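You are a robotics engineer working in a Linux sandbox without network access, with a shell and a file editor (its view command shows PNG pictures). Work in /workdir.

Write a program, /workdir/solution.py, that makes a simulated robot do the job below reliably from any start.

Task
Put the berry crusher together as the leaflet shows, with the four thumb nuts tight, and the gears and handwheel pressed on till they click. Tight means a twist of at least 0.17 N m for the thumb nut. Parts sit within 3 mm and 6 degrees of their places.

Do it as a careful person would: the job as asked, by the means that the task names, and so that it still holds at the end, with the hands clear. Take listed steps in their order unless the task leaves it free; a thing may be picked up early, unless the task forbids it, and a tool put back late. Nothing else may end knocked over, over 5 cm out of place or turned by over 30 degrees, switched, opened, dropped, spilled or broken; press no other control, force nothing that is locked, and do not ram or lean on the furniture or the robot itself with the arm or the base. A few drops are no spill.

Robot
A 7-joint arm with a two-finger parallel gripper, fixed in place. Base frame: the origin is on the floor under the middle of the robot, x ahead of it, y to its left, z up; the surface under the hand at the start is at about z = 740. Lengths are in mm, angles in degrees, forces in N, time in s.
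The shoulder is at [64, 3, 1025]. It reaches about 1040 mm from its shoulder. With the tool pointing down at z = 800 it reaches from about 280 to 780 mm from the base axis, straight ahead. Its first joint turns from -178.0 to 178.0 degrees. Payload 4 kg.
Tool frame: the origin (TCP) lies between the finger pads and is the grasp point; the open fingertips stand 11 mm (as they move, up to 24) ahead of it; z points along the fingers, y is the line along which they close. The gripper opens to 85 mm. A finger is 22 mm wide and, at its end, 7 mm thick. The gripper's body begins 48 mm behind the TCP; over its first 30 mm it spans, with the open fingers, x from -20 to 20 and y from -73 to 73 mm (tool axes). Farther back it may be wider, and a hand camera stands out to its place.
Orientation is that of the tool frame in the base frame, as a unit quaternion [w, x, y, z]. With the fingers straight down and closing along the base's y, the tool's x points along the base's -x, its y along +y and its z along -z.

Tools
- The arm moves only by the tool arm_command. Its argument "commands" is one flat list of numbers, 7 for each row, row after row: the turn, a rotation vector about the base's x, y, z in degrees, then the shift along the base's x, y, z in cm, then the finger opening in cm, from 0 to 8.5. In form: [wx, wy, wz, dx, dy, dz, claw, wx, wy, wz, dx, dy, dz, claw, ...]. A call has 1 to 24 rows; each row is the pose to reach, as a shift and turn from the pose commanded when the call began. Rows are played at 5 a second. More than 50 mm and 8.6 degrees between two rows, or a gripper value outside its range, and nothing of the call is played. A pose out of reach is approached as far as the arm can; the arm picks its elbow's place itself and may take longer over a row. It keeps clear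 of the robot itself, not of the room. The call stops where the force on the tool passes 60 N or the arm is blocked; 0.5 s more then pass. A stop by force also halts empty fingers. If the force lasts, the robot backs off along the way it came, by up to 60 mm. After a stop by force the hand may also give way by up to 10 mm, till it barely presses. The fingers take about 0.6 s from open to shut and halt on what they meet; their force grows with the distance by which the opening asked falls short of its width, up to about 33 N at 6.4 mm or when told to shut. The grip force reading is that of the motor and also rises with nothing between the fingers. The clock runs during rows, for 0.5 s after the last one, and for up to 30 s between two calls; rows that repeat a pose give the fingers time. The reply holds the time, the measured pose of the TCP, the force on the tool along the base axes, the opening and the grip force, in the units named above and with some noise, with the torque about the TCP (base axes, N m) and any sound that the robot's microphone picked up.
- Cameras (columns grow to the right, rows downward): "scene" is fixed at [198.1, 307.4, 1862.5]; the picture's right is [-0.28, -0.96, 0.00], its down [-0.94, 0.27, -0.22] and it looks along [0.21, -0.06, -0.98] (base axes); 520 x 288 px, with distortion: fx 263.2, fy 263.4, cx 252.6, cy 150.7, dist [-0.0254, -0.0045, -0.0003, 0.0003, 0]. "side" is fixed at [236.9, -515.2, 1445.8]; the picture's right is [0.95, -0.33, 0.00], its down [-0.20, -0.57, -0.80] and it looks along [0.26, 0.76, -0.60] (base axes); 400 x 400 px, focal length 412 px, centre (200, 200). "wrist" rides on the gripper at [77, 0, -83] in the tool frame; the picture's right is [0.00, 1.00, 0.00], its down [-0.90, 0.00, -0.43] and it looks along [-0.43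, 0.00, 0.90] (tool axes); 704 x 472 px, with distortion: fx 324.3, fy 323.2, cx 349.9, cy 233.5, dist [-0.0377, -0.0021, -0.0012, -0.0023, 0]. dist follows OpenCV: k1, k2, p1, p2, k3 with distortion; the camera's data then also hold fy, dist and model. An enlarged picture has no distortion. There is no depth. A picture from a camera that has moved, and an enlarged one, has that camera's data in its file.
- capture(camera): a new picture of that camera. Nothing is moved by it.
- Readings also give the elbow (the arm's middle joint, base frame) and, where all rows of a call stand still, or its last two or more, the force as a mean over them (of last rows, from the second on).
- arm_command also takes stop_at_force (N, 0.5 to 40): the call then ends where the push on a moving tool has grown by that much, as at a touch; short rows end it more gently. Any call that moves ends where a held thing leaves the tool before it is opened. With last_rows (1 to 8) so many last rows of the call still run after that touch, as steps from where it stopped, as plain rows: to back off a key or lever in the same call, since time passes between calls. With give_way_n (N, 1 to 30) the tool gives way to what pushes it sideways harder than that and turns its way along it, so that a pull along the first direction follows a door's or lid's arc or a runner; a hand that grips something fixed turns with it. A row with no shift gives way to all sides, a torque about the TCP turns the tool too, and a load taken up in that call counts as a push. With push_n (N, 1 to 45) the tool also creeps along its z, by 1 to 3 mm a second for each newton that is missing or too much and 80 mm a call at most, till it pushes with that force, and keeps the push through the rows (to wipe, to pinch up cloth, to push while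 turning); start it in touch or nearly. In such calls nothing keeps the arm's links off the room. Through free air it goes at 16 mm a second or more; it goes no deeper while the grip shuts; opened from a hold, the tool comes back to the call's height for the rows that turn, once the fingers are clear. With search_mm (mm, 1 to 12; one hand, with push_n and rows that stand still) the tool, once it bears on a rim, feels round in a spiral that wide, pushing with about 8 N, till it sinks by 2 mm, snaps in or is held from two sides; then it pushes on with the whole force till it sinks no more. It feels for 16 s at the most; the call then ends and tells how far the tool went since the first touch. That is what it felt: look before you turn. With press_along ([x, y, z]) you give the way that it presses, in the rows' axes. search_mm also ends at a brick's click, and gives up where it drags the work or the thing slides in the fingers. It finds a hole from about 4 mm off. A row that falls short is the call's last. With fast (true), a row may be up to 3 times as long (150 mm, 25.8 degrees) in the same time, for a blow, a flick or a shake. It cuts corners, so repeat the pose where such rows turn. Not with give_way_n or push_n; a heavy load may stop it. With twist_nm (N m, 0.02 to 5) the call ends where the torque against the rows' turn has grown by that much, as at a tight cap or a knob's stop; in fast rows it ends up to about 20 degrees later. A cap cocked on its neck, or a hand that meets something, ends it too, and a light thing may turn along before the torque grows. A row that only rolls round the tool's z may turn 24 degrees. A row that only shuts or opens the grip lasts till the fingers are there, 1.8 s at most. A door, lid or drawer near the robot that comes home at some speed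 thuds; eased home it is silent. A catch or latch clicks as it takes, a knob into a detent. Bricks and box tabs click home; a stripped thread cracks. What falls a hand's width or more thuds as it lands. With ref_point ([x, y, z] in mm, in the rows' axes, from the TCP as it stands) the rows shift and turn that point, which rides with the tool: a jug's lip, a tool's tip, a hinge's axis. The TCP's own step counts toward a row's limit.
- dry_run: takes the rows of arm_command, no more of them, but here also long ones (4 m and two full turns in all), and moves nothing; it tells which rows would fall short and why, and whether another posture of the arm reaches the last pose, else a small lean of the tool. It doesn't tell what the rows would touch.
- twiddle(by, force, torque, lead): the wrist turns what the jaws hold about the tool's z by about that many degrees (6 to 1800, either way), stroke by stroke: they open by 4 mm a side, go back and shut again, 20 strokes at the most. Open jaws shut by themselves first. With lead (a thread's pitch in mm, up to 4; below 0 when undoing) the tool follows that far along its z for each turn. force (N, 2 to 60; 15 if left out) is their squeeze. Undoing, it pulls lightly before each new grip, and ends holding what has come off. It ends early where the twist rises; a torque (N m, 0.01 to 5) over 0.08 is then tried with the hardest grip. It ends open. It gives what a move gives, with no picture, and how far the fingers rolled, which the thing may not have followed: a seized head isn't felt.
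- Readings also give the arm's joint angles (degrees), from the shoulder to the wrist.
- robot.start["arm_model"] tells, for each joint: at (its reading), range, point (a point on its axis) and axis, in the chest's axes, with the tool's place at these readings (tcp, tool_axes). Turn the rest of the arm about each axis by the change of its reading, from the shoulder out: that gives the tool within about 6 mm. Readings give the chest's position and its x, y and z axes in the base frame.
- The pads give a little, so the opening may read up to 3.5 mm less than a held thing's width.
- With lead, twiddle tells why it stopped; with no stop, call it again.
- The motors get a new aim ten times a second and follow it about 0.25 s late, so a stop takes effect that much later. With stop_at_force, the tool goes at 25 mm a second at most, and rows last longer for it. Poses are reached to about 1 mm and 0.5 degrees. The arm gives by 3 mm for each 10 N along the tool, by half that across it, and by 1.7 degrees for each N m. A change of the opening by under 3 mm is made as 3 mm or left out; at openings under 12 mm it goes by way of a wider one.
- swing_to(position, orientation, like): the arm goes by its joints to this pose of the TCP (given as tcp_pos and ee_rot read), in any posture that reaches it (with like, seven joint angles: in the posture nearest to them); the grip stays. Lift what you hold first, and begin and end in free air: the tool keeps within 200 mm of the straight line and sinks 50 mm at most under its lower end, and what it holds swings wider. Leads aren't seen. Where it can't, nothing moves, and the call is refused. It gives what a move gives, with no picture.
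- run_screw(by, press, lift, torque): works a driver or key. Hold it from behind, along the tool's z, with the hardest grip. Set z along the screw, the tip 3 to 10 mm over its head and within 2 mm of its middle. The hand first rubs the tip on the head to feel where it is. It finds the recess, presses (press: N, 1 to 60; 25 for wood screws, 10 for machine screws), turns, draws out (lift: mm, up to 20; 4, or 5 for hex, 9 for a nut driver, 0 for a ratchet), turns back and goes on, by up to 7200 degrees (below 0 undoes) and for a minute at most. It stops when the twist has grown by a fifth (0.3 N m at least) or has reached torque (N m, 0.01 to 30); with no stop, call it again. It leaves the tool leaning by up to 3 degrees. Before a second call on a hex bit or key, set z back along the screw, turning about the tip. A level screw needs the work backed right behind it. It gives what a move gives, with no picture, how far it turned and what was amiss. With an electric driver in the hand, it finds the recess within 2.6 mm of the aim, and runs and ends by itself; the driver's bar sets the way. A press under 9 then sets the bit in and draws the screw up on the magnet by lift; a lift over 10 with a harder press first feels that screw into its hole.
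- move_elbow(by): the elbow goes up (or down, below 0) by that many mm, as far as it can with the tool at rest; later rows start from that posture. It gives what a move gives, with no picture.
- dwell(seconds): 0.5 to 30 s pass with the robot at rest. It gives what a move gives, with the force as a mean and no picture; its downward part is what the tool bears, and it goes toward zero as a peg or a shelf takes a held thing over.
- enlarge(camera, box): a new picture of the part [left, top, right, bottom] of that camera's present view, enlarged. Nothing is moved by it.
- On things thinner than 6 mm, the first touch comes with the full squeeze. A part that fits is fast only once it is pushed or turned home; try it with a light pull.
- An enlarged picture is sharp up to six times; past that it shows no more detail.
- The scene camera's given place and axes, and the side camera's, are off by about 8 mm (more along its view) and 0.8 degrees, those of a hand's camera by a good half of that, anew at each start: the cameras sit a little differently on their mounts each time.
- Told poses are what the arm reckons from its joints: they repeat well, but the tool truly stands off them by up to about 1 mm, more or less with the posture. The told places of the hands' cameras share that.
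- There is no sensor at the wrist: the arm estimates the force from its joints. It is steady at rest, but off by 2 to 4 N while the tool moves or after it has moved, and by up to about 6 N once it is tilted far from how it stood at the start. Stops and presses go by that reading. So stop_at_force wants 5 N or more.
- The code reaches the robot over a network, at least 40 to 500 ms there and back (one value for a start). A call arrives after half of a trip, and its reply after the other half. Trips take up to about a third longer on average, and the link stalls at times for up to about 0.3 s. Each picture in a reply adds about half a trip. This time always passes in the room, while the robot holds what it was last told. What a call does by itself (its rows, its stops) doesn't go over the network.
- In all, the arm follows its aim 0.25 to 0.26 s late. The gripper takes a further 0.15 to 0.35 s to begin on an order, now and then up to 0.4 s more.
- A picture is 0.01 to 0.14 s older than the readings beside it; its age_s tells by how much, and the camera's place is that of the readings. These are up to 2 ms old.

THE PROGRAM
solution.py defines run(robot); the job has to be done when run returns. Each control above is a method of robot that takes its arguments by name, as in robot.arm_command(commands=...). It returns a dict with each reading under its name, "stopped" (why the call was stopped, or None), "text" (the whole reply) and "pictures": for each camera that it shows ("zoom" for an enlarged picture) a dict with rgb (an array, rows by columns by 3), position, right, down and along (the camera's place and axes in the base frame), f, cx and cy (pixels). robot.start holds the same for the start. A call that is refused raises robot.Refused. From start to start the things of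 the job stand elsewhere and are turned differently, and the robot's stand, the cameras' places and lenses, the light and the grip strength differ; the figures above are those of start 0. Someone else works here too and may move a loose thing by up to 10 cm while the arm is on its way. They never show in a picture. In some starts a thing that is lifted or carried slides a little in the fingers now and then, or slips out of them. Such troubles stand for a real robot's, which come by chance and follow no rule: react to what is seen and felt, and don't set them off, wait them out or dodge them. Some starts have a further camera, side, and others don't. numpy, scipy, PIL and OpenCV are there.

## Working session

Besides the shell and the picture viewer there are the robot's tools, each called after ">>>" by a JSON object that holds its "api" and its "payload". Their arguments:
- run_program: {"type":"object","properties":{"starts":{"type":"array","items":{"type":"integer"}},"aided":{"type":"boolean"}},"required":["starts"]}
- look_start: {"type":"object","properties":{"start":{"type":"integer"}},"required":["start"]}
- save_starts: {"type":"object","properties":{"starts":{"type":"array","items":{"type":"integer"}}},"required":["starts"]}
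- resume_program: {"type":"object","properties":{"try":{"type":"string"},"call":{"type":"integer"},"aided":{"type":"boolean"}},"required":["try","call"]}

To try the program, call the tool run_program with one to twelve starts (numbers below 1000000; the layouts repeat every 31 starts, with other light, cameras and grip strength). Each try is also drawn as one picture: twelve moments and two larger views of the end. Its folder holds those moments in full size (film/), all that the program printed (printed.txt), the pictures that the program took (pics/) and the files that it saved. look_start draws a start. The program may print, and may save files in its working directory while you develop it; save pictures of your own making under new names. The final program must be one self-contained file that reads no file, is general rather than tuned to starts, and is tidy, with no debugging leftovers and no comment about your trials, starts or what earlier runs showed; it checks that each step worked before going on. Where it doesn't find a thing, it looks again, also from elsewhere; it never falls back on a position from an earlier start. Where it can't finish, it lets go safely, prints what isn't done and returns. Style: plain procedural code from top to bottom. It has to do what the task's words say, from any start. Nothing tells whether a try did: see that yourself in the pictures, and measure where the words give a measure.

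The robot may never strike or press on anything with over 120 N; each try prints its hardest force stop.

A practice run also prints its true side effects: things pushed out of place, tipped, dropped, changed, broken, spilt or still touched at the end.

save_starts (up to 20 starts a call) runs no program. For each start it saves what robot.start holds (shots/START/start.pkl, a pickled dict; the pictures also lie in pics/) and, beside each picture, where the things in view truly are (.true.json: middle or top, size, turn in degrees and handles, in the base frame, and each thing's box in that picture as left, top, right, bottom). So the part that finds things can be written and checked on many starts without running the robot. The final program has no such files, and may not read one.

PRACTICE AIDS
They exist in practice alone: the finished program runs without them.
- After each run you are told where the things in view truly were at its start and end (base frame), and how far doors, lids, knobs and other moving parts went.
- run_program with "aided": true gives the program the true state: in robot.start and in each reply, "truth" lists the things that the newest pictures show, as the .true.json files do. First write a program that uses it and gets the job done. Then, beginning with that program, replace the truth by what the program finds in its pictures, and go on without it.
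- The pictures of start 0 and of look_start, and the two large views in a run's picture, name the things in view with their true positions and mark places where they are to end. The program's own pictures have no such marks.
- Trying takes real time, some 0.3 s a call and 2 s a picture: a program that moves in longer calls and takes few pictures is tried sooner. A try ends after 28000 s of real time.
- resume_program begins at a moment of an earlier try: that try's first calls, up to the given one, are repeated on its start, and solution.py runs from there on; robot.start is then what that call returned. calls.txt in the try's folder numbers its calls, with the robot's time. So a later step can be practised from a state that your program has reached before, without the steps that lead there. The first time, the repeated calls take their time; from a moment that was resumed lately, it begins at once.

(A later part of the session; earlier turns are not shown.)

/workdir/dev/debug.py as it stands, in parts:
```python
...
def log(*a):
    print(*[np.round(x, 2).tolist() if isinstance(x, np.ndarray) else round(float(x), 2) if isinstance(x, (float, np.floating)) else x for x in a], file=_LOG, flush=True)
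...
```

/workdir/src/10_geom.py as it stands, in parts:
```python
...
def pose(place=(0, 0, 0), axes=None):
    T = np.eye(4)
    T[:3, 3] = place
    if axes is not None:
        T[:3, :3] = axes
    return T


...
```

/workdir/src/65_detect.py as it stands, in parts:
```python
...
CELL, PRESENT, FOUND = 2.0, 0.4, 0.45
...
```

>>> {"api": "run_program", "payload": {"starts": [1,2,3,4,5,6,7,8]}}

```text
start 1: the program ran to its end; ended at 1097 s after 506 calls; force stops 0; side effects: none; picture: runs/021_start1/film.png
truly, at the start (base frame, mm): juice pan middle [442.0, 538.0, 760.0], turned -60.0 degrees; bronze bearing middle [459.0, 62.0, 753.0], turned -21.0 degrees; bronze bearing middle [304.0, 463.0, 753.0], turned -118.0 degrees; bronze bearing middle [175.0, 547.0, 753.0], turned 47.0 degrees; bronze bearing middle [271.0, 352.0, 753.0], turned 164.0 degrees; splash guard middle [140.0, 428.0, 764.0], turned -50.0 degrees; clamp bar middle [335.0, 212.0, 751.0], turned 33.0 degrees; splash guard middle [175.0, 457.0, 764.0], turned -50.0 degrees; clamp bar middle [426.0, 211.0, 751.0], turned 54.0 degrees; red roller middle [578.0, 64.0, 759.0], turned 51.0 degrees; blue roller middle [630.0, 106.0, 759.0], turned 46.0 degrees; hopper middle [273.0, 629.0, 784.0], turned 55.0 degrees; thumb nut middle [208.0, 309.0, 750.0], turned -62.0 degrees; thumb nut middle [431.0, 116.0, 750.0], turned -31.0 degrees; thumb nut middle [698.0, 249.0, 750.0], turned 107.0 degrees; thumb nut middle [860.0, 78.0, 750.0], turned -67.0 degrees
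truly, at the end (base frame, mm): juice pan middle [442.0, 538.0, 760.0], turned -60.0 degrees; bronze bearing middle [455.0, 382.0, 823.0], turned 135.0 degrees; bronze bearing middle [303.0, 458.0, 753.0], turned -127.0 degrees; bronze bearing middle [175.0, 553.0, 753.0], turned 52.0 degrees; bronze bearing middle [271.0, 352.0, 753.0], turned 164.0 degrees; splash guard middle [139.0, 427.0, 764.0], turned -49.0 degrees; clamp bar middle [440.0, 367.0, 848.0], turned -45.0 degrees; splash guard middle [177.0, 514.0, 758.0], turned 2.0 degrees; clamp bar middle [423.0, 207.0, 751.0], turned 44.0 degrees; red roller middle [511.0, 138.0, 759.0], turned 150.0 degrees; blue roller middle [634.0, 106.0, 759.0], turned 39.0 degrees; hopper middle [273.0, 629.0, 784.0], turned 55.0 degrees; thumb nut middle [208.0, 309.0, 750.0], turned -62.0 degrees; thumb nut middle [432.0, 106.0, 750.0], turned -29.0 degrees; thumb nut middle [698.0, 249.0, 750.0], turned 107.0 degrees; thumb nut middle [860.0, 78.0, 750.0], turned -67.0 degrees
failed guard the guard cannot be reached

start 2: the program ran to its end; ended at 3200 s after 980 calls; force stops 0; side effects: none; picture: runs/021_start2/film.png
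truly, at the start (base frame, mm): juice pan middle [401.0, 425.0, 760.0], turned -34.0 degrees; bronze bearing middle [304.0, 296.0, 753.0], turned -154.0 degrees; bronze bearing middle [135.0, 345.0, 753.0], turned -101.0 degrees; bronze bearing middle [382.0, 99.0, 753.0], turned 117.0 degrees; bronze bearing middle [619.0, 531.0, 753.0], turned -164.0 degrees; splash guard middle [206.0, 400.0, 764.0], turned -7.0 degrees; clamp bar middle [392.0, 152.0, 751.0], turned 45.0 degrees; splash guard middle [212.0, 446.0, 764.0], turned -7.0 degrees; clamp bar middle [622.0, 395.0, 751.0], turned 17.0 degrees; red roller middle [584.0, 37.0, 759.0], turned 34.0 degrees; blue roller middle [665.0, 82.0, 759.0], turned 45.0 degrees; hopper middle [243.0, 660.0, 784.0], turned -133.0 degrees; thumb nut middle [396.0, 246.0, 750.0], turned -31.0 degrees; thumb nut middle [633.0, 203.0, 750.0], turned -107.0 degrees; thumb nut middle [543.0, -70.0, 750.0], turned -115.0 degrees; thumb nut middle [707.0, -45.0, 750.0], turned 166.0 degrees
truly, at the end (base frame, mm): juice pan middle [454.0, 428.0, 766.0], turned -35.0 degrees; bronze bearing middle [304.0, 296.0, 753.0], turned -154.0 degrees; bronze bearing middle [491.0, 346.0, 823.0], turned -44.0 degrees; bronze bearing middle [382.0, 99.0, 753.0], turned 117.0 degrees; bronze bearing middle [619.0, 531.0, 753.0], turned -164.0 degrees; splash guard middle [466.0, 387.0, 747.0], turned -122.0 degrees; clamp bar middle [455.0, 40.0, 751.0], turned -166.0 degrees; splash guard middle [212.0, 446.0, 764.0], turned -7.0 degrees; clamp bar middle [622.0, 395.0, 751.0], turned 17.0 degrees; red roller middle [587.0, 39.0, 759.0], turned 31.0 degrees; blue roller middle [655.0, 120.0, 760.0], turned -135.0 degrees; hopper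 middle [243.0, 660.0, 784.0], turned -133.0 degrees; thumb nut middle [396.0, 246.0, 750.0], turned -31.0 degrees; thumb nut middle [633.0, 203.0, 750.0], turned -107.0 degrees; thumb nut middle [543.0, -70.0, 750.0], turned -115.0 degrees; thumb nut middle [673.0, -10.0, 749.0], turned -74.0 degrees
failed guard the guard cannot be reached
failed bar the bar is not in the fingers
failed nut the hand did not get through (out of reach)
failed blue gear the hand did not get through (out of reach)
failed blue roller the hand did not get through (out of reach)

start 3: the program ran to its end; ended at 956 s after 477 calls; force stops 2, the hardest at 73 N; side effects: crusher nut1 on the floor; picture: runs/021_start3/film.png
truly, at the start (base frame, mm): juice pan middle [403.0, 633.0, 760.0], turned 54.0 degrees; bronze bearing middle [378.0, 269.0, 753.0], turned -109.0 degrees; bronze bearing middle [380.0, 509.0, 753.0], turned 4.0 degrees; bronze bearing middle [259.0, 381.0, 753.0], turned 40.0 degrees; bronze bearing middle [362.0, 148.0, 753.0], turned 35.0 degrees; splash guard middle [86.0, 453.0, 764.0], turned -58.0 degrees; clamp bar middle [270.0, 244.0, 751.0], turned 47.0 degrees; splash guard middle [125.0, 477.0, 764.0], turned -58.0 degrees; clamp bar middle [527.0, 485.0, 751.0], turned -145.0 degrees; red roller middle [545.0, 45.0, 759.0], turned 50.0 degrees; blue roller middle [587.0, 127.0, 759.0], turned 38.0 degrees; hopper middle [160.0, 668.0, 784.0], turned 107.0 degrees; thumb nut middle [705.0, 189.0, 750.0], turned 39.0 degrees; thumb nut middle [621.0, 322.0, 750.0], turned 2.0 degrees; thumb nut middle [396.0, 192.0, 750.0], turned -32.0 degrees; thumb nut middle [475.0, 27.0, 750.0], turned -101.0 degrees
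truly, at the end (base frame, mm): juice pan middle [403.0, 633.0, 760.0], turned 54.0 degrees; bronze bearing middle [378.0, 269.0, 753.0], turned -109.0 degrees; bronze bearing middle [420.0, 417.0, 823.0], turned -45.0 degrees; bronze bearing middle [259.0, 381.0, 753.0], turned 40.0 degrees; bronze bearing middle [362.0, 148.0, 753.0], turned 35.0 degrees; splash guard middle [486.0, 387.0, 816.0], turned -45.0 degrees; clamp bar middle [270.0, 244.0, 751.0], turned 47.0 degrees; splash guard middle [125.0, 477.0, 764.0], turned -58.0 degrees; clamp bar middle [405.0, 402.0, 848.0], turned 135.0 degrees; red roller middle [545.0, 45.0, 759.0], turned 50.0 degrees; blue roller middle [587.0, 126.0, 759.0], turned 37.0 degrees; hopper middle [160.0, 668.0, 784.0], turned 107.0 degrees; thumb nut middle [705.0, 189.0, 750.0], turned 39.0 degrees; thumb nut middle [298.0, 467.0, 750.0], turned -43.0 degrees; thumb nut middle [475.0, 27.0, 750.0], turned -101.0 degrees; red gear middle [402.0, 101.0, 750.0], turned 42.0 degrees

start 4: the program ran to its end; ended at 1482 s after 610 calls; force stops 0; side effects: none; picture: runs/021_start4/film.png
truly, at the start (base frame, mm): juice pan middle [494.0, 509.0, 760.0], turned 164.0 degrees; bronze bearing middle [71.0, 430.0, 753.0], turned -122.0 degrees; bronze bearing middle [351.0, 425.0, 753.0], turned -166.0 degrees; bronze bearing middle [350.0, 125.0, 753.0], turned -109.0 degrees; bronze bearing middle [105.0, 390.0, 753.0], turned -39.0 degrees; splash guard middle [281.0, 349.0, 764.0], turned -61.0 degrees; clamp bar middle [411.0, 132.0, 751.0], turned 46.0 degrees; splash guard middle [321.0, 371.0, 764.0], turned -61.0 degrees; clamp bar middle [449.0, 188.0, 751.0], turned 65.0 degrees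; red roller middle [625.0, -26.0, 759.0], turned 30.0 degrees; blue roller middle [664.0, 63.0, 759.0], turned 50.0 degrees; hopper middle [300.0, 634.0, 784.0], turned -98.0 degrees; thumb nut middle [549.0, 138.0, 750.0], turned -173.0 degrees; thumb nut middle [513.0, -58.0, 750.0], turned 115.0 degrees; thumb nut middle [338.0, 244.0, 750.0], turned -26.0 degrees; thumb nut middle [625.0, -162.0, 750.0], turned 141.0 degrees
truly, at the end (base frame, mm): juice pan middle [494.0, 509.0, 760.0], turned 164.0 degrees; bronze bearing middle [490.0, 347.0, 823.0], turned 135.0 degrees; bronze bearing middle [351.0, 425.0, 753.0], turned -166.0 degrees; bronze bearing middle [350.0, 125.0, 753.0], turned -109.0 degrees; bronze bearing middle [105.0, 390.0, 753.0], turned -39.0 degrees; splash guard middle [557.0, 316.0, 816.0], turned 135.0 degrees; clamp bar middle [476.0, 332.0, 848.0], turned 135.0 degrees; splash guard middle [321.0, 371.0, 764.0], turned -61.0 degrees; clamp bar middle [449.0, 188.0, 751.0], turned 65.0 degrees; red roller middle [625.0, -26.0, 759.0], turned 30.0 degrees; blue roller middle [767.0, 420.0, 759.0], turned -40.0 degrees; hopper middle [300.0, 634.0, 784.0], turned -98.0 degrees; thumb nut middle [549.0, 138.0, 750.0], turned -173.0 degrees; thumb nut middle [513.0, -58.0, 750.0], turned 115.0 degrees; thumb nut middle [384.0, 560.0, 752.0], turned -167.0 degrees; thumb nut middle [580.0, -99.0, 750.0], turned 140.0 degrees
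failed blue roller the blue roller cannot be reached

start 5: the program crashed; ended at 1729 s after 637 calls; force stops 0; side effects: none; picture: runs/021_start5/film.png
truly, at the start (base frame, mm): juice pan middle [322.0, 496.0, 760.0], turned -55.0 degrees; bronze bearing middle [441.0, 182.0, 753.0], turned -159.0 degrees; bronze bearing middle [225.0, 365.0, 753.0], turned 29.0 degrees; bronze bearing middle [248.0, 302.0, 753.0], turned 8.0 degrees; bronze bearing middle [449.0, 576.0, 753.0], turned -137.0 degrees; splash guard middle [155.0, 431.0, 764.0], turned -37.0 degrees; clamp bar middle [299.0, 197.0, 751.0], turned 52.0 degrees; splash guard middle [183.0, 468.0, 764.0], turned -37.0 degrees; clamp bar middle [366.0, 281.0, 751.0], turned 43.0 degrees; red roller middle [580.0, 64.0, 759.0], turned 48.0 degrees; blue roller middle [603.0, 137.0, 759.0], turned 47.0 degrees; hopper middle [194.0, 667.0, 784.0], turned 12.0 degrees; thumb nut middle [608.0, 313.0, 750.0], turned 3.0 degrees; thumb nut middle [501.0, 58.0, 750.0], turned 94.0 degrees; thumb nut middle [554.0, 268.0, 750.0], turned -60.0 degrees; thumb nut middle [450.0, 36.0, 750.0], turned -15.0 degrees
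truly, at the end (base frame, mm): juice pan middle [322.0, 496.0, 760.0], turned -55.0 degrees; bronze bearing middle [441.0, 182.0, 753.0], turned -159.0 degrees; bronze bearing middle [226.0, 364.0, 753.0], turned 30.0 degrees; bronze bearing middle [419.0, 417.0, 823.0], turned 135.0 degrees; bronze bearing middle [449.0, 576.0, 753.0], turned -137.0 degrees; splash guard middle [155.0, 431.0, 764.0], turned -37.0 degrees; clamp bar middle [462.0, 73.0, 750.0], turned 30.0 degrees; splash guard middle [486.0, 387.0, 816.0], turned -45.0 degrees; clamp bar middle [366.0, 281.0, 751.0], turned 43.0 degrees; red roller middle [581.0, 64.0, 759.0], turned 48.0 degrees; blue roller middle [603.0, 137.0, 759.0], turned 47.0 degrees; hopper middle [194.0, 667.0, 784.0], turned 12.0 degrees; thumb nut middle [625.0, 321.0, 750.0], turned 26.0 degrees; thumb nut middle [490.0, 4.0, 750.0], turned 89.0 degrees; thumb nut middle [545.0, 270.0, 752.0], turned -67.0 degrees; thumb nut middle [616.0, 239.0, 749.0], turned 170.0 degrees
failed bar the bar cannot be reached
Traceback (most recent call last):
  File "solution.py", line 1931, in run
    drop_test(steps[k], rng, fit, k in (0, 5, 6, 17, 18) or rng.random() < 0.35)
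    ~~~~~~~~~^^^^^^^^^^^^^^^^^^^^^^^^^^^^^^^^^^^^^^^^^^^^^^^^^^^^^^^^^^^^^^^^^^^
  File "solution.py", line 1923, in drop_test
    persist(first, step); put_away()
    ~~~~~~~^^^^^^^^^^^^^
  File "solution.py", line 1832, in persist
    if action() != 'more':
       ~~~~~~^^
  File "solution.py", line 1900, in first
    place = fetch(step)
  File "solution.py", line 1683, in fetch
    forget(things[0])
           ~~~~~~^^^
IndexError: list index out of range

start 6: the program ran to its end; ended at 1355 s after 748 calls; force stops 0; side effects: none; picture: runs/021_start6/film.png
truly, at the start (base frame, mm): juice pan middle [746.0, 258.0, 760.0], turned -11.0 degrees; bronze bearing middle [689.0, 404.0, 753.0], turned 11.0 degrees; bronze bearing middle [439.0, 191.0, 753.0], turned 119.0 degrees; bronze bearing middle [600.0, 447.0, 753.0], turned -138.0 degrees; bronze bearing middle [596.0, 370.0, 753.0], turned -72.0 degrees; splash guard middle [366.0, 561.0, 764.0], turned -63.0 degrees; clamp bar middle [436.0, 425.0, 751.0], turned -77.0 degrees; splash guard middle [407.0, 582.0, 764.0], turned -63.0 degrees; clamp bar middle [363.0, 33.0, 751.0], turned 164.0 degrees; red roller middle [445.0, -64.0, 759.0], turned -4.0 degrees; blue roller middle [526.0, -32.0, 759.0], turned 0.0 degrees; hopper middle [694.0, 654.0, 784.0], turned -56.0 degrees; thumb nut middle [628.0, -205.0, 750.0], turned -117.0 degrees; thumb nut middle [369.0, 284.0, 750.0], turned 151.0 degrees; thumb nut middle [479.0, 107.0, 750.0], turned -31.0 degrees; thumb nut middle [423.0, 288.0, 750.0], turned -24.0 degrees
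truly, at the end (base frame, mm): juice pan middle [774.0, 242.0, 760.0], turned -56.0 degrees; bronze bearing middle [689.0, 404.0, 753.0], turned 11.0 degrees; bronze bearing middle [592.0, 298.0, 823.0], turned -90.0 degrees; bronze bearing middle [600.0, 447.0, 753.0], turned -138.0 degrees; bronze bearing middle [596.0, 370.0, 753.0], turned -72.0 degrees; splash guard middle [366.0, 561.0, 764.0], turned -62.0 degrees; clamp bar middle [436.0, 425.0, 751.0], turned -77.0 degrees; splash guard middle [439.0, 350.0, 801.0], turned -90.0 degrees; clamp bar middle [571.0, 298.0, 848.0], turned 90.0 degrees; red roller middle [445.0, -64.0, 759.0], turned -4.0 degrees; blue roller middle [526.0, -32.0, 759.0], turned 0.0 degrees; hopper middle [694.0, 654.0, 784.0], turned -56.0 degrees; thumb nut middle [659.0, -109.0, 759.0], turned -102.0 degrees; thumb nut middle [369.0, 284.0, 750.0], turned 151.0 degrees; thumb nut middle [479.0, 107.0, 750.0], turned -31.0 degrees; thumb nut middle [440.0, 221.0, 750.0], turned 6.0 degrees
failed guard the guard cannot be brought upright
failed pan there is no room to put the pan down

start 7: the program crashed; ended at 1024 s after 446 calls; force stops 0; side effects: none; picture: runs/021_start7/film.png
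truly, at the start (base frame, mm): juice pan middle [764.0, 333.0, 760.0], turned 76.0 degrees; bronze bearing middle [503.0, 307.0, 753.0], turned -43.0 degrees; bronze bearing middle [399.0, 512.0, 753.0], turned -25.0 degrees; bronze bearing middle [477.0, 48.0, 753.0], turned 62.0 degrees; bronze bearing middle [397.0, 422.0, 753.0], turned -174.0 degrees; splash guard middle [471.0, 455.0, 764.0], turned -117.0 degrees; clamp bar middle [434.0, 173.0, 751.0], turned 0.0 degrees; splash guard middle [512.0, 435.0, 764.0], turned -117.0 degrees; clamp bar middle [504.0, 195.0, 751.0], turned -15.0 degrees; red roller middle [500.0, -88.0, 759.0], turned -2.0 degrees; blue roller middle [570.0, -78.0, 759.0], turned 5.0 degrees; hopper middle [684.0, 507.0, 784.0], turned -173.0 degrees; thumb nut middle [369.0, 246.0, 750.0], turned 146.0 degrees; thumb nut middle [422.0, -82.0, 750.0], turned 65.0 degrees; thumb nut middle [399.0, 312.0, 750.0], turned 10.0 degrees; thumb nut middle [419.0, 10.0, 750.0], turned -127.0 degrees
truly, at the end (base frame, mm): juice pan middle [764.0, 333.0, 760.0], turned 76.0 degrees; bronze bearing middle [503.0, 307.0, 753.0], turned -43.0 degrees; bronze bearing middle [399.0, 512.0, 753.0], turned -25.0 degrees; bronze bearing middle [642.0, 248.0, 823.0], turned -89.0 degrees; bronze bearing middle [397.0, 422.0, 753.0], turned -174.0 degrees; splash guard middle [569.0, 160.0, 753.0], turned -153.0 degrees; clamp bar middle [620.0, 247.0, 848.0], turned 90.0 degrees; splash guard middle [512.0, 435.0, 764.0], turned -117.0 degrees; clamp bar middle [503.0, 195.0, 751.0], turned -15.0 degrees; red roller middle [500.0, -88.0, 759.0], turned -2.0 degrees; blue roller middle [570.0, -78.0, 759.0], turned 5.0 degrees; hopper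 middle [613.0, 388.0, 815.0], turned -89.0 degrees; thumb nut middle [369.0, 246.0, 750.0], turned 146.0 degrees; thumb nut middle [422.0, -82.0, 750.0], turned 65.0 degrees; thumb nut middle [399.0, 312.0, 750.0], turned 10.0 degrees; thumb nut middle [451.0, 70.0, 750.0], turned -98.0 degrees
failed guard the guard cannot be reached
Traceback (most recent call last):
  File "solution.py", line 1931, in run
    drop_test(steps[k], rng, fit, k in (0, 5, 6, 17, 18) or rng.random() < 0.35)
    ~~~~~~~~~^^^^^^^^^^^^^^^^^^^^^^^^^^^^^^^^^^^^^^^^^^^^^^^^^^^^^^^^^^^^^^^^^^^
  File "solution.py", line 1923, in drop_test
    persist(first, step); put_away()
    ~~~~~~~^^^^^^^^^^^^^
  File "solution.py", line 1832, in persist
    if action() != 'more':
       ~~~~~~^^
  File "solution.py", line 1900, in first
    place = fetch(step)
  File "solution.py", line 1683, in fetch
    forget(things[0])
           ~~~~~~^^^
IndexError: list index out of range

start 8: the program ran to its end; ended at 1277 s after 528 calls; force stops 0; side effects: none; picture: runs/021_start8/film.png
truly, at the start (base frame, mm): juice pan middle [632.0, 509.0, 760.0], turned -51.0 degrees; bronze bearing middle [272.0, 209.0, 753.0], turned 102.0 degrees; bronze bearing middle [196.0, 321.0, 753.0], turned 11.0 degrees; bronze bearing middle [298.0, 393.0, 753.0], turned -151.0 degrees; bronze bearing middle [434.0, 99.0, 753.0], turned 46.0 degrees; splash guard middle [155.0, 436.0, 764.0], turned -24.0 degrees; clamp bar middle [345.0, 214.0, 751.0], turned 49.0 degrees; splash guard middle [174.0, 478.0, 764.0], turned -24.0 degrees; clamp bar middle [389.0, 257.0, 751.0], turned 41.0 degrees; red roller middle [538.0, 97.0, 759.0], turned 37.0 degrees; blue roller middle [613.0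, 131.0, 759.0], turned 47.0 degrees; hopper middle [260.0, 600.0, 784.0], turned -100.0 degrees; thumb nut middle [491.0, 29.0, 750.0], turned -56.0 degrees; thumb nut middle [637.0, -133.0, 750.0], turned 57.0 degrees; thumb nut middle [688.0, 134.0, 750.0], turned 123.0 degrees; thumb nut middle [534.0, -10.0, 750.0], turned -30.0 degrees
truly, at the end (base frame, mm): juice pan middle [616.0, 382.0, 763.0], turned -130.0 degrees; bronze bearing middle [272.0, 209.0, 753.0], turned 102.0 degrees; bronze bearing middle [196.0, 321.0, 753.0], turned 11.0 degrees; bronze bearing middle [298.0, 393.0, 753.0], turned -151.0 degrees; bronze bearing middle [455.0, 382.0, 823.0], turned -45.0 degrees; splash guard middle [155.0, 436.0, 764.0], turned -24.0 degrees; clamp bar middle [440.0, 366.0, 848.0], turned -45.0 degrees; splash guard middle [218.0, 505.0, 743.0], turned -28.0 degrees; clamp bar middle [391.0, 258.0, 751.0], turned 40.0 degrees; red roller middle [556.0, 106.0, 760.0], turned -151.0 degrees; blue roller middle [664.0, 88.0, 759.0], turned 44.0 degrees; hopper middle [260.0, 601.0, 784.0], turned -100.0 degrees; thumb nut middle [491.0, 29.0, 750.0], turned -56.0 degrees; thumb nut middle [637.0, -133.0, 750.0], turned 57.0 degrees; thumb nut middle [599.0, -63.0, 752.0], turned 22.0 degrees; thumb nut middle [534.0, -10.0, 750.0], turned -30.0 degrees
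failed guard the hand did not get through (stopped in row 12: the held thing left the tool; the commanded pose is now the measured one)
failed nut the hand did not get through (out of reach)
failed blue gear the hand did not get through (out of reach)
failed pan the hand did not get through (out of reach)
```

```bash
cd /workdir; cat > dev/sum2.sh <<'EOF'
#!/bin/bash
# sum2.sh dir [from-pattern] : condensed story
awk '/^   view/{v=$2} /^##|TROUBLE|^END|ASIDE|^PLAN|CAUGHT|FOUND|left the tool|out of reach|blocked|crack|resync|checkpoint|LOWERED/{print "v"v, $0}' /workdir/runs/$1/log.txt | sed 's/; the commanded pose.*//; s/-0\.0\b/0/g; s/\.0\b//g' | cut -c1-${2:-150}
EOF
chmod +x dev/sum2.sh; dev/sum2.sh 021_start1 | head -90
```

```text
v19 == checkpoint s0 call 43 t 76.2 j [104, 39, -20, 42, 13, 100, 84]
v19 PLAN bearing 0 36.8 0 [0, 0, -1] [[0, 0, -1], [-68, 21.5, 97.43]]
v23 ## DROP bearing natural [-68.61, 20.57, 160.38]
v26 FOUND bearing [-26.1, 2.5, 17.48] [0, 0, 1] 0.87
v26 ASIDE bearing -20 52 0.8 [0, 0, -1] [[0.24, 0.24, -0.94], [-154.25, -14.23, 29.47]]
v27 TROUBLE the bearing is not where it was 52.5 [1.33, -10.56, 99.95]
v30 FOUND bearing [30.84, -10.1, 17.51] [0, 0, 1] 0.82
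v30 ASIDE bearing -24 46 0.96 [0, 0, -1] [[0.29, 0.29, -0.91], [-154.29, -14.27, 28.6]]
v36 PLAN bearing 0 36.8 0 [0, 0, -1] [[0, 0, -1], [-68, 21.5, 97.43]]
v44   LOWERED [-0.62, 0.23, -0.05] 0.21 up 0.3
v45 ## OK bearing
v45 == checkpoint d1 call 124 t 263.4 j [45, 41, 2, 79, -1, 61, 2]
v45 PLAN guard 0 25.8 0 [0, 0, -1] [[0, 0, -1], [0, 47.8, 104.79]]
v49 ## DROP guard tilted [-310.53, -49.56, 103.14]
v52 FOUND guard [-288.27, -35.67, 2.9] [0, -1, 0] 0.78
v52 ASIDE guard -45 56 0 [1, 0, 0] [[0.5, 0.5, -0.71], [-325.3, -65.22, 72.2]]
v61 FOUND guard [-346.35, -87.79, 17.36] [-0.2, -0.97, -0.12] 0.96
v61 TROUBLE the guard cannot be reached 85.3 [-264.69, -65.27, 273.45]
v64 FOUND guard [-346.39, -87.54, 17.31] [-0.2, -0.97, -0.13] 0.98
v64 TROUBLE the guard cannot be reached 85.3 [-301.06, -100.6, 273.95]
v67 FOUND guard [-346.4, -87.67, 17.12] [-0.2, -0.97, -0.12] 0.97
v67 TROUBLE the guard cannot be reached 85.3 [-300.14, -98.98, 272.85]
v70 FOUND guard [-346.45, -87.66, 17.26] [-0.2, -0.97, -0.13] 0.95
v70 TROUBLE the guard cannot be reached 85.3 [-300.99, -99.4, 273.55]
v73 FOUND guard [-346.44, -87.57, 16.81] [-0.2, -0.97, -0.13] 0.97
v73 TROUBLE the guard cannot be reached 85.3 [-300.35, -99.33, 273.55]
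v76 FOUND guard [-346.38, -87.61, 17.22] [-0.2, -0.97, -0.13] 0.96
v76 TROUBLE the guard cannot be reached 85.3 [-301.06, -98.76, 273.65]
v79 FOUND guard [-346.32, -87.54, 17.22] [-0.2, -0.97, -0.12] 0.98
v79 TROUBLE the guard cannot be reached 85.3 [-300.28, -99.26, 273.45]
v82 FOUND guard [-346.51, -87.58, 17.53] [-0.2, -0.97, -0.13] 0.98
v82 TROUBLE the guard cannot be reached 85.3 [-300.64, -99.19, 274.05]
v85 FOUND guard [-346.58, -87.55, 17.32] [-0.2, -0.97, -0.13] 0.96
v85 TROUBLE the guard cannot be reached 85.3 [-300.21, -99.33, 272.65]
v88 FOUND guard [-346.27, -87.56, 17.44] [-0.2, -0.97, -0.12] 0.97
v88 TROUBLE the guard cannot be reached 85.3 [-301.34, -98.62, 273.75]
v91 FOUND guard [-346.5, -87.54, 17.38] [-0.2, -0.97, -0.13] 0.97
v91 TROUBLE the guard cannot be reached 85.3 [-300, -99.54, 273.75]
v94 FOUND guard [-346.49, -87.49, 17.19] [-0.2, -0.97, -0.13] 0.97
v94 TROUBLE the guard cannot be reached 85.3 [-300.92, -99.47, 273.65]
v97 FOUND guard [-346.46, -87.44, 17.35] [-0.2, -0.97, -0.13] 0.96
v97 TROUBLE the guard cannot be reached 85.3 [-300.78, -98.76, 273.25]
v97 ## FAILED guard the guard cannot be reached
v97 == checkpoint d7 call 266 t 620.9 j [97, 23, 44, 90, -28, 69, -74]
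v97 PLAN bar 0 35.6 0 [0, 0, -1] [[0, 0, -1], [-68, 0, 123.5]]
v101 ## DROP bar tilted [-90.26, -130.33, 98]
v104 FOUND bar [-81.16, -120.6, 9.8] [-1, 0, 0] 0.79
v104 ASIDE bar 35 38 3 [0, 1, 0] [[-0.79, 0.21, -0.57], [-133.45, -14.48, 121.4]]
v110 PLAN bar -40 35.6 1.6 [0, 0, -1] [[0, 0.64, -0.77], [-68, -15.16, 125.07]]
v118   LOWERED [-0.33, 0.26, 0.2] 0.17 up -0.44
v119 ## OK bar
v119 == checkpoint d9 call 334 t 757.4 j [-3, 39, -66, 132, 116, 38, -106]
v119 PLAN nut 0 41.1 0 [0, 0, -1] [[0, 0, -1], [-68, 58, 146.14]]
v123 ## DROP nut natural [69.96, -89.61, 155.03]
v126 FOUND nut [95.31, -156.16, 9.4] [0, 0, 1] 0.95
v126 PLAN nut 0 41.1 0 [0, 0, -1] [[0, 0, -1], [-68, 58, 146.14]]
v132 ## OK nut
v132 == checkpoint d11 call 372 t 819.2 j [-21, 46, -56, 114, 51, 50, -49]
v132 PLAN red gear -22 40 0.88 [0, 0, -1] [[-0.93, 0.32, -0.19], [119.45, -23.79, 90.82]]
v136 ## DROP red gear tilted [-150.02, -9.84, 101.1]
v139 FOUND red gear [-195.69, -18.73, 10.2] [0, 0, -1] 0.85
v139 ASIDE red gear 35 52 1 [0.98, 0.17, 0] [[0.82, -0.07, -0.57], [-247.46, -87.8, 26.77]]
v145 ASIDE red gear -45 52 0.18 [0, 0, -1] [[-0.7, 0.06, -0.71], [-298.47, -51.04, 24.86]]
v150    resync [-0.57, 0.76, 3.14] [-0.1, 1.4, 3.5]
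v154 FOUND red gear [-310.14, -40.31, 19.2] [-0.17, -0.15, 0.97] 0.81
v154 PLAN red gear -22 40 0.88 [0, 0, -1] [[-0.93, 0.32, -0.19], [119.45, -23.79, 90.82]]
v160 ## OK red gear
v160 == checkpoint d16 call 466 t 1017.7 j [74, 43, -19, 94, 46, 53, -119]
v160 PLAN red roller 0 55 0 [0, 0, -1] [[0, -0.42, -0.91], [6, -16.58, 100.05]]
v164 ## DROP red roller natural [96.53, -42.85, 176.87]
v167 FOUND red roller [174.67, -123.7, 19.1] [0, 0, 1] 0.68
v167 PLAN red roller 0 55 0 [0, 0, -1] [[0, -0.42, -0.91], [6, -16.58, 100.05]]
v173 ## OK red roller
v173 == checkpoint d6 call 506 t 1096.4 j [-14, 47, -46, 100, 42, 51, 10]
```

```bash
cd /workdir && cat > dev/story.py <<'EOF'
import sys,re
for run in sys.argv[1:]:
    print('=====',run); v=0; out=[]
    for l in open(f'/workdir/runs/{run}/log.txt'):
        l=l.strip()
        if l.startswith('view'): v=int(l.split()[1]); continue
        if not re.search(r'^##|TROUBLE|^END|ASIDE|^PLAN|CAUGHT|FOUND|left the tool|blocked|crack',l) or l.startswith('>>') and 'left the tool' in l: continue
        l=re.sub(r'; the commanded pose[^)]*','',l); l=re.sub(r'(\d{2,})\.\d+',r'\1',l); l=re.sub(r'-?0\.0\b','0',l); l=re.sub(r'\.0\b','',l).replace(', ',',')
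        if l.startswith(('PLAN','ASIDE')): l=' '.join(l.split()[:-1]); l=l.replace(' [0,0,-1]','')
        l=l.replace('TROUBLE the ','T! ').replace('hand did not get through','blocked')
        out.append((v,l))
    seen={}; line=''
    for v,l in out:
        if l.startswith('## DROP') : seen={}
        key=re.sub(r'[-\d.,\[\] ]+','',l); seen[key]=seen.get(key,0)+1
        if seen[key]>3: continue
        line+=f' v{v} {l[:125]} |'
        if l.startswith(('## OK','## FAILED')): print(line); line=''
    print(line)
EOF
python3 dev/story.py 021_start2 021_start3 021_start4
```

```text
===== 021_start2
 v19 PLAN bearing 0 36 0 | v23 ## DROP bearing natural [-68,21,159] | v26 FOUND bearing [-120,64,10] [-1,0,0] 0.79 | v26 ASIDE bearing 0 42 2.08 [1,0,0] | v32 ASIDE bearing 35 46 1 | v38 PLAN bearing 0 36 0 | v47 ## OK bearing |
 v47 PLAN guard 0 25 0 | v51 ## DROP guard natural [-78,31,155] | v54 FOUND guard [-164,25,41] [0,-0.99,0.11] 0.49 | v54 ASIDE guard 0 56 0.75 [0,1,0] | v56 T! guard is not where it was 56 [-161,29,95] | v59 FOUND guard [-122,28,7.65] [0.04,-1,0] 0.7 | v59 ASIDE guard 20 56 4.97 [0,1,0] | v63 T! guard is not in the fingers 8.4 [-133,38,40] | v79 FOUND guard [117,251,24] [0,-0.07,1] 0.52 | v79 T! guard cannot be reached 85 [120,207,252] | v98 PLAN guard 0 25 0 | v102 T! guard is not in the fingers 0 [-22,151,56] | v105 ASIDE guard 0 46 3.42 [0,1,0] | v107 T! guard is not where it was 45 [-141,65,105] | v129 T! guard cannot be reached 85 [119,207,251] | v132 T! guard cannot be reached 85 [130,176,263] | v169 ## FAILED guard the guard cannot be reached |
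 v169 PLAN bar 0 35 0 | v173 ## DROP bar tilted [190,-209,116] | v192 FOUND bar [-521,-276,28] [-0.99,0,-0.12] 0.55 | v192 ASIDE bar 45 38 2 [0,1,0] | v195 T! bar is not where it was 37 [-556,-283,44] | v198 FOUND bar [-528,-278,9.8] [-1,0,0] 0.51 | v198 ASIDE bar 45 38 2 [0,-1,0] | v202 T! bar is not in the fingers 0 [-505,-285,25] | v221 FOUND bar [-520,-276,29] [-0.99,0,-0.11] 0.53 | v221 ASIDE bar 45 38 2 [0,1,0] | v223 T! bar is not where it was 37 [-438,-277,66] | v230 T! bar is not in the fingers 0 [-499,-279,25] | v251 T! bar is not where it was 38 [-437,-277,68] | v312 T! bar is not in the fingers 0 [-549,-283,45] | v312 ## FAILED bar the bar is not in the fingers |
 v312 PLAN nut 0 41 0 | v316 ## DROP nut tilted [350,-109,111] | v316 T! blocked (out of reach) 85 [319,-117,225] | v316 T! blocked (out of reach) 85 [319,-117,233] | v316 T! blocked (out of reach) 85 [319,-118,236] | v316 ## FAILED nut the blocked (out of reach) |
 v316 PLAN blue gear -30 40 1.2 | v316 PLAN blue gear -30 40 1.2 | v316 PLAN blue gear -30 40 1.2 | v320 ## DROP blue gear natural [134,61,77] | v320 T! blocked (out of reach) 85 [141,37,169] | v320 T! blocked (out of reach) 85 [140,36,278] | v320 T! blocked (out of reach) 85 [139,34,299] | v320 ## FAILED blue gear the blocked (out of reach) |
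 v320 PLAN blue roller 0 55 0 | v324 ## DROP blue roller natural [129,-0.9,142] | v324 T! blocked (out of reach) 85 [107,-9.97,238] | v324 T! blocked (out of reach) 85 [106,-10,247] | v324 T! blocked (out of reach) 85 [104,-11,257] | v324 ## FAILED blue roller the blocked (out of reach) |

===== 021_start3
 v19 PLAN bearing 0 36 0 | v23 ## DROP bearing natural [-124,47,135] | v26 FOUND bearing [-143,58,13] [0,0,1] 0.9 | v26 PLAN bearing 0 36 0 | v35 ## OK bearing |
 v35 PLAN guard 0 25 0 | v39 ## DROP guard tilted [-229,-10,96] | v42 FOUND guard [-224,16,2.9] [0,-1,0] 0.81 | v42 ASIDE guard -45 56 0 [1,0,0] | v51 FOUND guard [-183,37,2.9] [0,-1,0] 0.78 | v51 ASIDE guard 45 56 0 [1,0,0] | v57 ASIDE guard -45 25 0 | v63 PLAN guard 0 25 0 | v72 ## OK guard |
 v72 PLAN bar 0 35 0 | v76 ## DROP bar tilted [-169,30,84] | v79 FOUND bar [-177,33,11] [0,0,1] 0.85 | v79 PLAN bar 0 35 0 | v88 ## OK bar |
 v88 PLAN nut 0 41 0 | v92 ## DROP nut natural [-46,66,152] | v117 PLAN nut 0 41 0 | v123 ## OK nut |
 v123 PLAN blue gear -22 40 0.88 | v125 T! blue gear is not where it was 39 [411,-82,67] | v128 FOUND blue gear [471,-20,10] [0,0,1] 0.84 | v128 PLAN blue gear -22 40 0.88 | v132 ## DROP blue gear tilted [249,9.47,127] | v135 FOUND blue gear [138,-27,10] [0,0,-1] 0.84 | v135 ASIDE blue gear -45 69 0 [-0.34,-0.94,0] | v140 T! blocked (out of reach) 67 [155,82,72] | v140 PLAN blue gear 30 40 1.2 | v141 T! blue gear is not where it was 40 [268,3.09,65] | v144 FOUND blue gear [203,64,26] [-0.08,-1,0] 0.78 | v144 PLAN blue gear 30 40 1.2 | v150 ## OK blue gear |
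 v150 PLAN wheel -22 39 0.88 | v154 ## DROP wheel natural [154,-20,90] | v157 FOUND wheel [126,-19,30] [-0.07,-0.01,1] 0.73 | v157 PLAN wheel -30 39 1.2 | v163 ## OK wheel |

===== 021_start4
 v19 PLAN bearing 0 36 0 | v23 ## DROP bearing natural [-120,11,160] | v26 FOUND bearing [-190,14,13] [0,0,1] 0.88 | v26 PLAN bearing 0 36 0 | v35 ## OK bearing |
 v35 PLAN guard 0 25 0 | v39 ## DROP guard natural [-89,9.08,157] | v42 FOUND guard [-128,-13,20] [0,0,1] 0.94 | v42 PLAN guard 0 18 5.83 | v51 ## OK guard |
 v51 PLAN bar 0 35 0 | v55 ## DROP bar tilted [70,-170,98] | v58 FOUND bar [71,-172,9.8] [-1,0,0] 0.86 | v58 ASIDE bar 0 38 2 [1,0,0] | v64 ASIDE bar 35 38 3 [0,-1,0] | v70 ASIDE bar 35 35 1.05 | v76 PLAN bar 0 35 0 | v78 T! bar is not where it was 36 [-369,-89,58] | v81 FOUND bar [-390,-23,11] [0,0,1] 0.9 | v81 PLAN bar -40 25 4.31 | v90 ## OK bar |
 v90 PLAN nut 0 41 0 | v94 ## DROP nut tilted [-350,-69,129] | v97 FOUND nut [-299,90,14] [0.06,0.3,0.95] 0.49 | v97 ASIDE nut 8 41 0.32 | v100 T! nut is not where it was 41 [-278,90,32] | v103 FOUND nut [-294,96,16] [-0.21,-0.04,-0.98] 0.45 | v103 ASIDE nut 0 41 0 [0,0,1] | v104 T! nut is not where it was 41 [-280,107,99] | v107 FOUND nut [-294,96,16] [-0.2,-0.08,-0.98] 0.48 | v107 ASIDE nut 0 41 0 [0,0,1] | v108 T! nut is not where it was 42 [-277,104,99] | v138 PLAN nut 0 41 0 | v144 ## OK nut |
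 v144 PLAN red gear -30 40 1.2 | v148 ## DROP red gear tilted [149,-129,47] | v151 FOUND red gear [140,-141,10] [0,0,1] 0.83 | v151 PLAN red gear -30 40 1.2 | v157 ## OK red gear |
 v157 PLAN blue roller 16 55 1.97 | v161 ## DROP blue roller natural [14,68,183] | v177 FOUND blue roller [75,268,19] [0,0,1] 0.61 | v177 T! blue roller cannot be reached 85 [81,191,259] | v180 FOUND blue roller [75,268,19] [0,0,1] 0.6 | v180 T! blue roller cannot be reached 85 [80,198,258] | v183 FOUND blue roller [75,268,19] [0,0,1] 0.62 | v183 T! blue roller cannot be reached 85 [80,198,258] | v216 ## FAILED blue roller the blue roller cannot be reached |
```

```bash
cd /workdir && python3 dev/story.py 021_start5 021_start6 021_start7 021_start8; grep rss runs/021*/log.txt
```

```text
===== 021_start5
 v19 PLAN bearing 0 36 0 | v23 ## DROP bearing natural [-98,-88,153] | v26 FOUND bearing [-104,-133,13] [0,0,1] 0.87 | v26 PLAN bearing -40 30 2.48 | v35 ## OK bearing |
 v35 PLAN guard 0 25 0 | v39 ## DROP guard tilted [-210,-89,121] | v42 FOUND guard [-190,-106,15] [-0.12,-0.99,-0.07] 0.73 | v42 ASIDE guard 35 50 1 [-1,0,0] | v44 T! fingers met something on their way to the guard 50 [-170,-110,44] | v47 FOUND guard [-190,-106,13] [-0.15,-0.98,-0.09] 0.89 | v47 ASIDE guard 0 46 0 [0,1,0] | v53 ASIDE guard 35 56 1 [1,0,0] | v62 FOUND guard [321,-176,2.9] [0,-1,0] 0.75 | v68 PLAN guard -32 25 4.48 | v77 ## OK guard |
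 v77 PLAN bar 0 35 0 | v81 ## DROP bar tilted [169,-170,84] | v97 FOUND bar [-634,-36,11] [0,0,-1] 0.56 | v97 ASIDE bar 45 35 0 [0,1,0] | v98 T! bar is not where it was 35 [-634,-98,75] | v101 FOUND bar [-634,-36,8.67] [0.04,0,-1] 0.59 | v101 T! bar cannot be reached 85 [-566,-58,257] | v104 FOUND bar [-634,-36,11] [0,0,-1] 0.57 | v104 ASIDE bar 45 35 0 [0,1,0] | v105 T! bar is not where it was 35 [-635,-98,74] | v108 T! bar cannot be reached 84 [-566,-57,258] | v111 T! bar cannot be reached 84 [-567,-57,257] | v132 ASIDE bar -40 35 4.35 [0,0,1] | v134 T! bar is not where it was 35 [-631,-160,53] | v141 ## FAILED bar the bar cannot be reached |
 v141 PLAN nut 0 41 0 | v145 ## DROP nut natural [11,28,132] | v148 FOUND nut [67,170,53] [0.06,-1,-0.02] 0.46 | v148 ASIDE nut -32 31 2.03 | v150 T! nut is not where it was 31 [112,131,79] | v153 FOUND nut [60,172,45] [0.04,-1,-0.06] 0.47 | v153 ASIDE nut -20 41 5.09 [-0.04,1,0] | v156 T! nut is not where it was 41 [49,167,68] | v181 PLAN nut 0 41 0 | v187 ## OK nut |
 v187 PLAN blue gear 22 40 0.88 | v191 ## DROP blue gear tilted [449,-129,127] | v194 FOUND blue gear [446,-133,10] [0,0,1] 0.84 | v194 PLAN blue gear 22 40 0.88 | v200 ## OK blue gear |
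 v200 PLAN wheel 22 39 0.88 | v204 ## DROP wheel natural [153,-21,90] |
===== 021_start6
 v19 PLAN bearing 0 36 0 | v23 ## DROP bearing natural [-67,21,160] | v26 FOUND bearing [-43,-13,18] [0.02,0,1] 0.83 | v26 ASIDE bearing -20 52 0.8 | v32 PLAN bearing 0 36 0 | v41 ## OK bearing |
 v41 PLAN guard 0 25 0 | v45 ## DROP guard tilted [-129,-129,113] | v48 FOUND guard [-102,-107,2.9] [0,-1,0] 0.9 | v48 ASIDE guard 20 56 1.55 [0,1,0] | v54 ASIDE guard -35 56 1 [1,0,0] | v60 ASIDE guard 0 25 0 [1,0,0] | v132 ## FAILED guard the guard cannot be brought upright |
 v132 PLAN bar 0 35 0 | v136 ## DROP bar natural [108,-92,151] | v139 FOUND bar [144,-126,16] [-0.02,-0.05,1] 0.5 | v139 PLAN bar 0 35 1.71 | v142 T! bar is not where it was 35 [155,-125,32] | v145 FOUND bar [144,-123,17] [0,-0.06,1] 0.47 | v145 PLAN bar 0 35 1.71 | v148 T! bar is not where it was 36 [156,-127,32] | v151 FOUND bar [144,-123,17] [0,-0.05,1] 0.47 | v151 PLAN bar 0 35 1.71 | v154 T! bar is not where it was 35 [155,-127,33] | v166 CAUGHT [-0.22,-2.74,33] 0.77 up 0.01 | v171 ## OK bar |
 v171 PLAN nut 0 41 0 | v175 ## DROP nut natural [204,114,45] | v191 FOUND nut [134,199,49] [-0.02,-1,0] 0.48 | v191 ASIDE nut -20 41 2.43 [0.02,1,0] | v194 T! nut is not where it was 41 [132,192,73] | v197 FOUND nut [131,200,55] [-0.06,-1,0] 0.46 | v197 ASIDE nut -20 41 2.42 [0.06,1,0] | v200 T! nut is not where it was 41 [132,201,79] | v219 FOUND nut [-17,-178,9.4] [0,0,1] 0.94 | v219 PLAN nut 0 41 0 | v225 ## OK nut |
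 v225 PLAN red gear 0 40 0 | v229 ## DROP red gear tilted [9.27,-189,73] | v232 FOUND red gear [79,-236,10] [0,0,-1] 0.87 | v232 ASIDE red gear 45 52 0 [0,1,0] | v238 PLAN red gear -46 40 1.84 | v244 ## OK red gear |
 v244 PLAN pan 8 23 0.32 | v248 ## DROP pan natural [9.81,210,87] | v251 FOUND pan [-11,203,21] [0,0,1] 0.83 | v251 PLAN pan 0 23 0 | v255 ## FAILED pan there is no room to put the pan down |

===== 021_start7
 v19 PLAN bearing 0 36 0 | v23 ## DROP bearing natural [74,-70,154] | v26 FOUND bearing [110,-110,13] [0,0,1] 0.89 | v26 PLAN bearing 8 36 0.32 | v35 ## OK bearing |
 v35 PLAN guard 0 25 0 | v39 ## DROP guard natural [0.27,48,129] | v42 FOUND guard [20,-51,12] [-0.06,-1,0.05] 0.88 | v42 T! guard cannot be reached 85 [40,22,273] | v45 FOUND guard [19,-51,12] [-0.06,-1,0.04] 0.86 | v45 T! guard cannot be reached 85 [60,-77,275] | v48 FOUND guard [19,-51,12] [-0.06,-1,0.04] 0.89 | v48 T! guard cannot be reached 85 [59,-77,273] | v81 ## FAILED guard the guard cannot be reached |
 v81 PLAN bar 0 35 0 | v85 ## DROP bar tilted [10,-209,108] | v88 FOUND bar [9.82,-234,11] [0,0,1] 0.92 | v88 PLAN bar 0 35 0 | v97 ## OK bar |
 v97 PLAN nut 0 41 0 | v101 ## DROP nut natural [128,-109,125] | v104 FOUND nut [197,-163,9.4] [0,0,-1] 0.9 | v104 ASIDE nut 45 31 0 [0.64,0.77,0] | v110 ASIDE nut 45 41 0.03 | v116 PLAN nut 0 41 0 | v122 ## OK nut |
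 v122 PLAN red gear 0 40 0 | v126 ## DROP red gear tilted [430,-29,123] | v129 FOUND red gear [415,-10,10] [0,0,1] 0.88 | v129 PLAN red gear 0 40 0 | v135 ## OK red gear |
 v135 PLAN hopper 25 23 1 | v139 ## DROP hopper natural [-24,9.97,160] |
===== 021_start8
 v19 PLAN bearing 0 36 0 | v23 ## DROP bearing tilted [110,-190,82] | v26 FOUND bearing [112,-141,10] [-1,0,0] 0.85 | v26 ASIDE bearing 40 36 4.43 [1,0,0] | v32 ASIDE bearing 35 52 1 | v38 PLAN bearing 0 36 0 | v47 ## OK bearing |
 v47 PLAN guard 0 25 0 | v51 ## FAILED guard the blocked (stopped in row 12: the held thing left the tool) |
 v51 PLAN bar 0 35 0 | v55 ## DROP bar natural [-34,-112,153] | v58 FOUND bar [-35,-160,9.8] [-1,0,0] 0.79 | v58 ASIDE bar 45 38 2 [0,1,0] | v62 T! blocked (stopped in row 4: the held thing left the tool) 0 [-87,-158,66] | v65 FOUND bar [-37,-157,9.8] [-1,0,0] 0.78 | v65 ASIDE bar 45 32 2 [0,1,0] | v69 T! blocked (stopped in row 4: the held thing left the tool) 0 [-22,-158,138] | v72 FOUND bar [14,-158,11] [0,0,1] 0.85 | v72 PLAN bar 0 25 0 | v81 ## OK bar |
 v81 PLAN nut 0 41 0 | v85 ## DROP nut tilted [350,-209,55] | v88 FOUND nut [354,-205,10] [0.09,-0.09,0.99] 0.47 | v88 PLAN nut 0 41 0 | v91 T! nut is not where it was 40 [352,-204,27] | v94 FOUND nut [355,-205,8.89] [0.14,-0.29,0.95] 0.52 | v94 PLAN nut 0 41 0 | v97 T! nut is not where it was 41 [347,-202,25] | v100 FOUND nut [354,-205,9.06] [0.17,-0.32,0.93] 0.5 | v100 PLAN nut 0 41 0 | v103 T! nut is not where it was 41 [346,-201,24] | v116 T! nut is not in the fingers as it should be 24 [351,-202,25] | v117 T! nut is not in the fingers as it should be 24 [348,-189,52] | v149 ASIDE nut 32 41 1.28 | v154 T! blocked (out of reach) 85 [145,156,271] | v154 T! blocked (out of reach) 85 [144,155,276] | v154 T! blocked (out of reach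) 85 [143,155,282] | v154 ## FAILED nut the blocked (out of reach) |
 v154 PLAN blue gear -22 40 0.88 | v154 PLAN blue gear -22 40 0.88 | v154 PLAN blue gear -22 40 0.88 | v154 ## FAILED blue gear the blocked (out of reach) |
 v154 PLAN pan 0 23 0 | v158 ## DROP pan natural [51,91,162] | v160 T! blocked (out of reach) 85 [56,65,275] | v160 T! blocked (out of reach) 85 [56,62,286] | v164 T! blocked (out of reach) 85 [96,14,359] | v164 ## FAILED pan the blocked (out of reach) |

runs/021_start1/log.txt:rss 314
runs/021_start2/log.txt:rss 313
runs/021_start3/log.txt:rss 313
runs/021_start4/log.txt:rss 313
runs/021_start6/log.txt:rss 314
runs/021_start8/log.txt:rss 314
```

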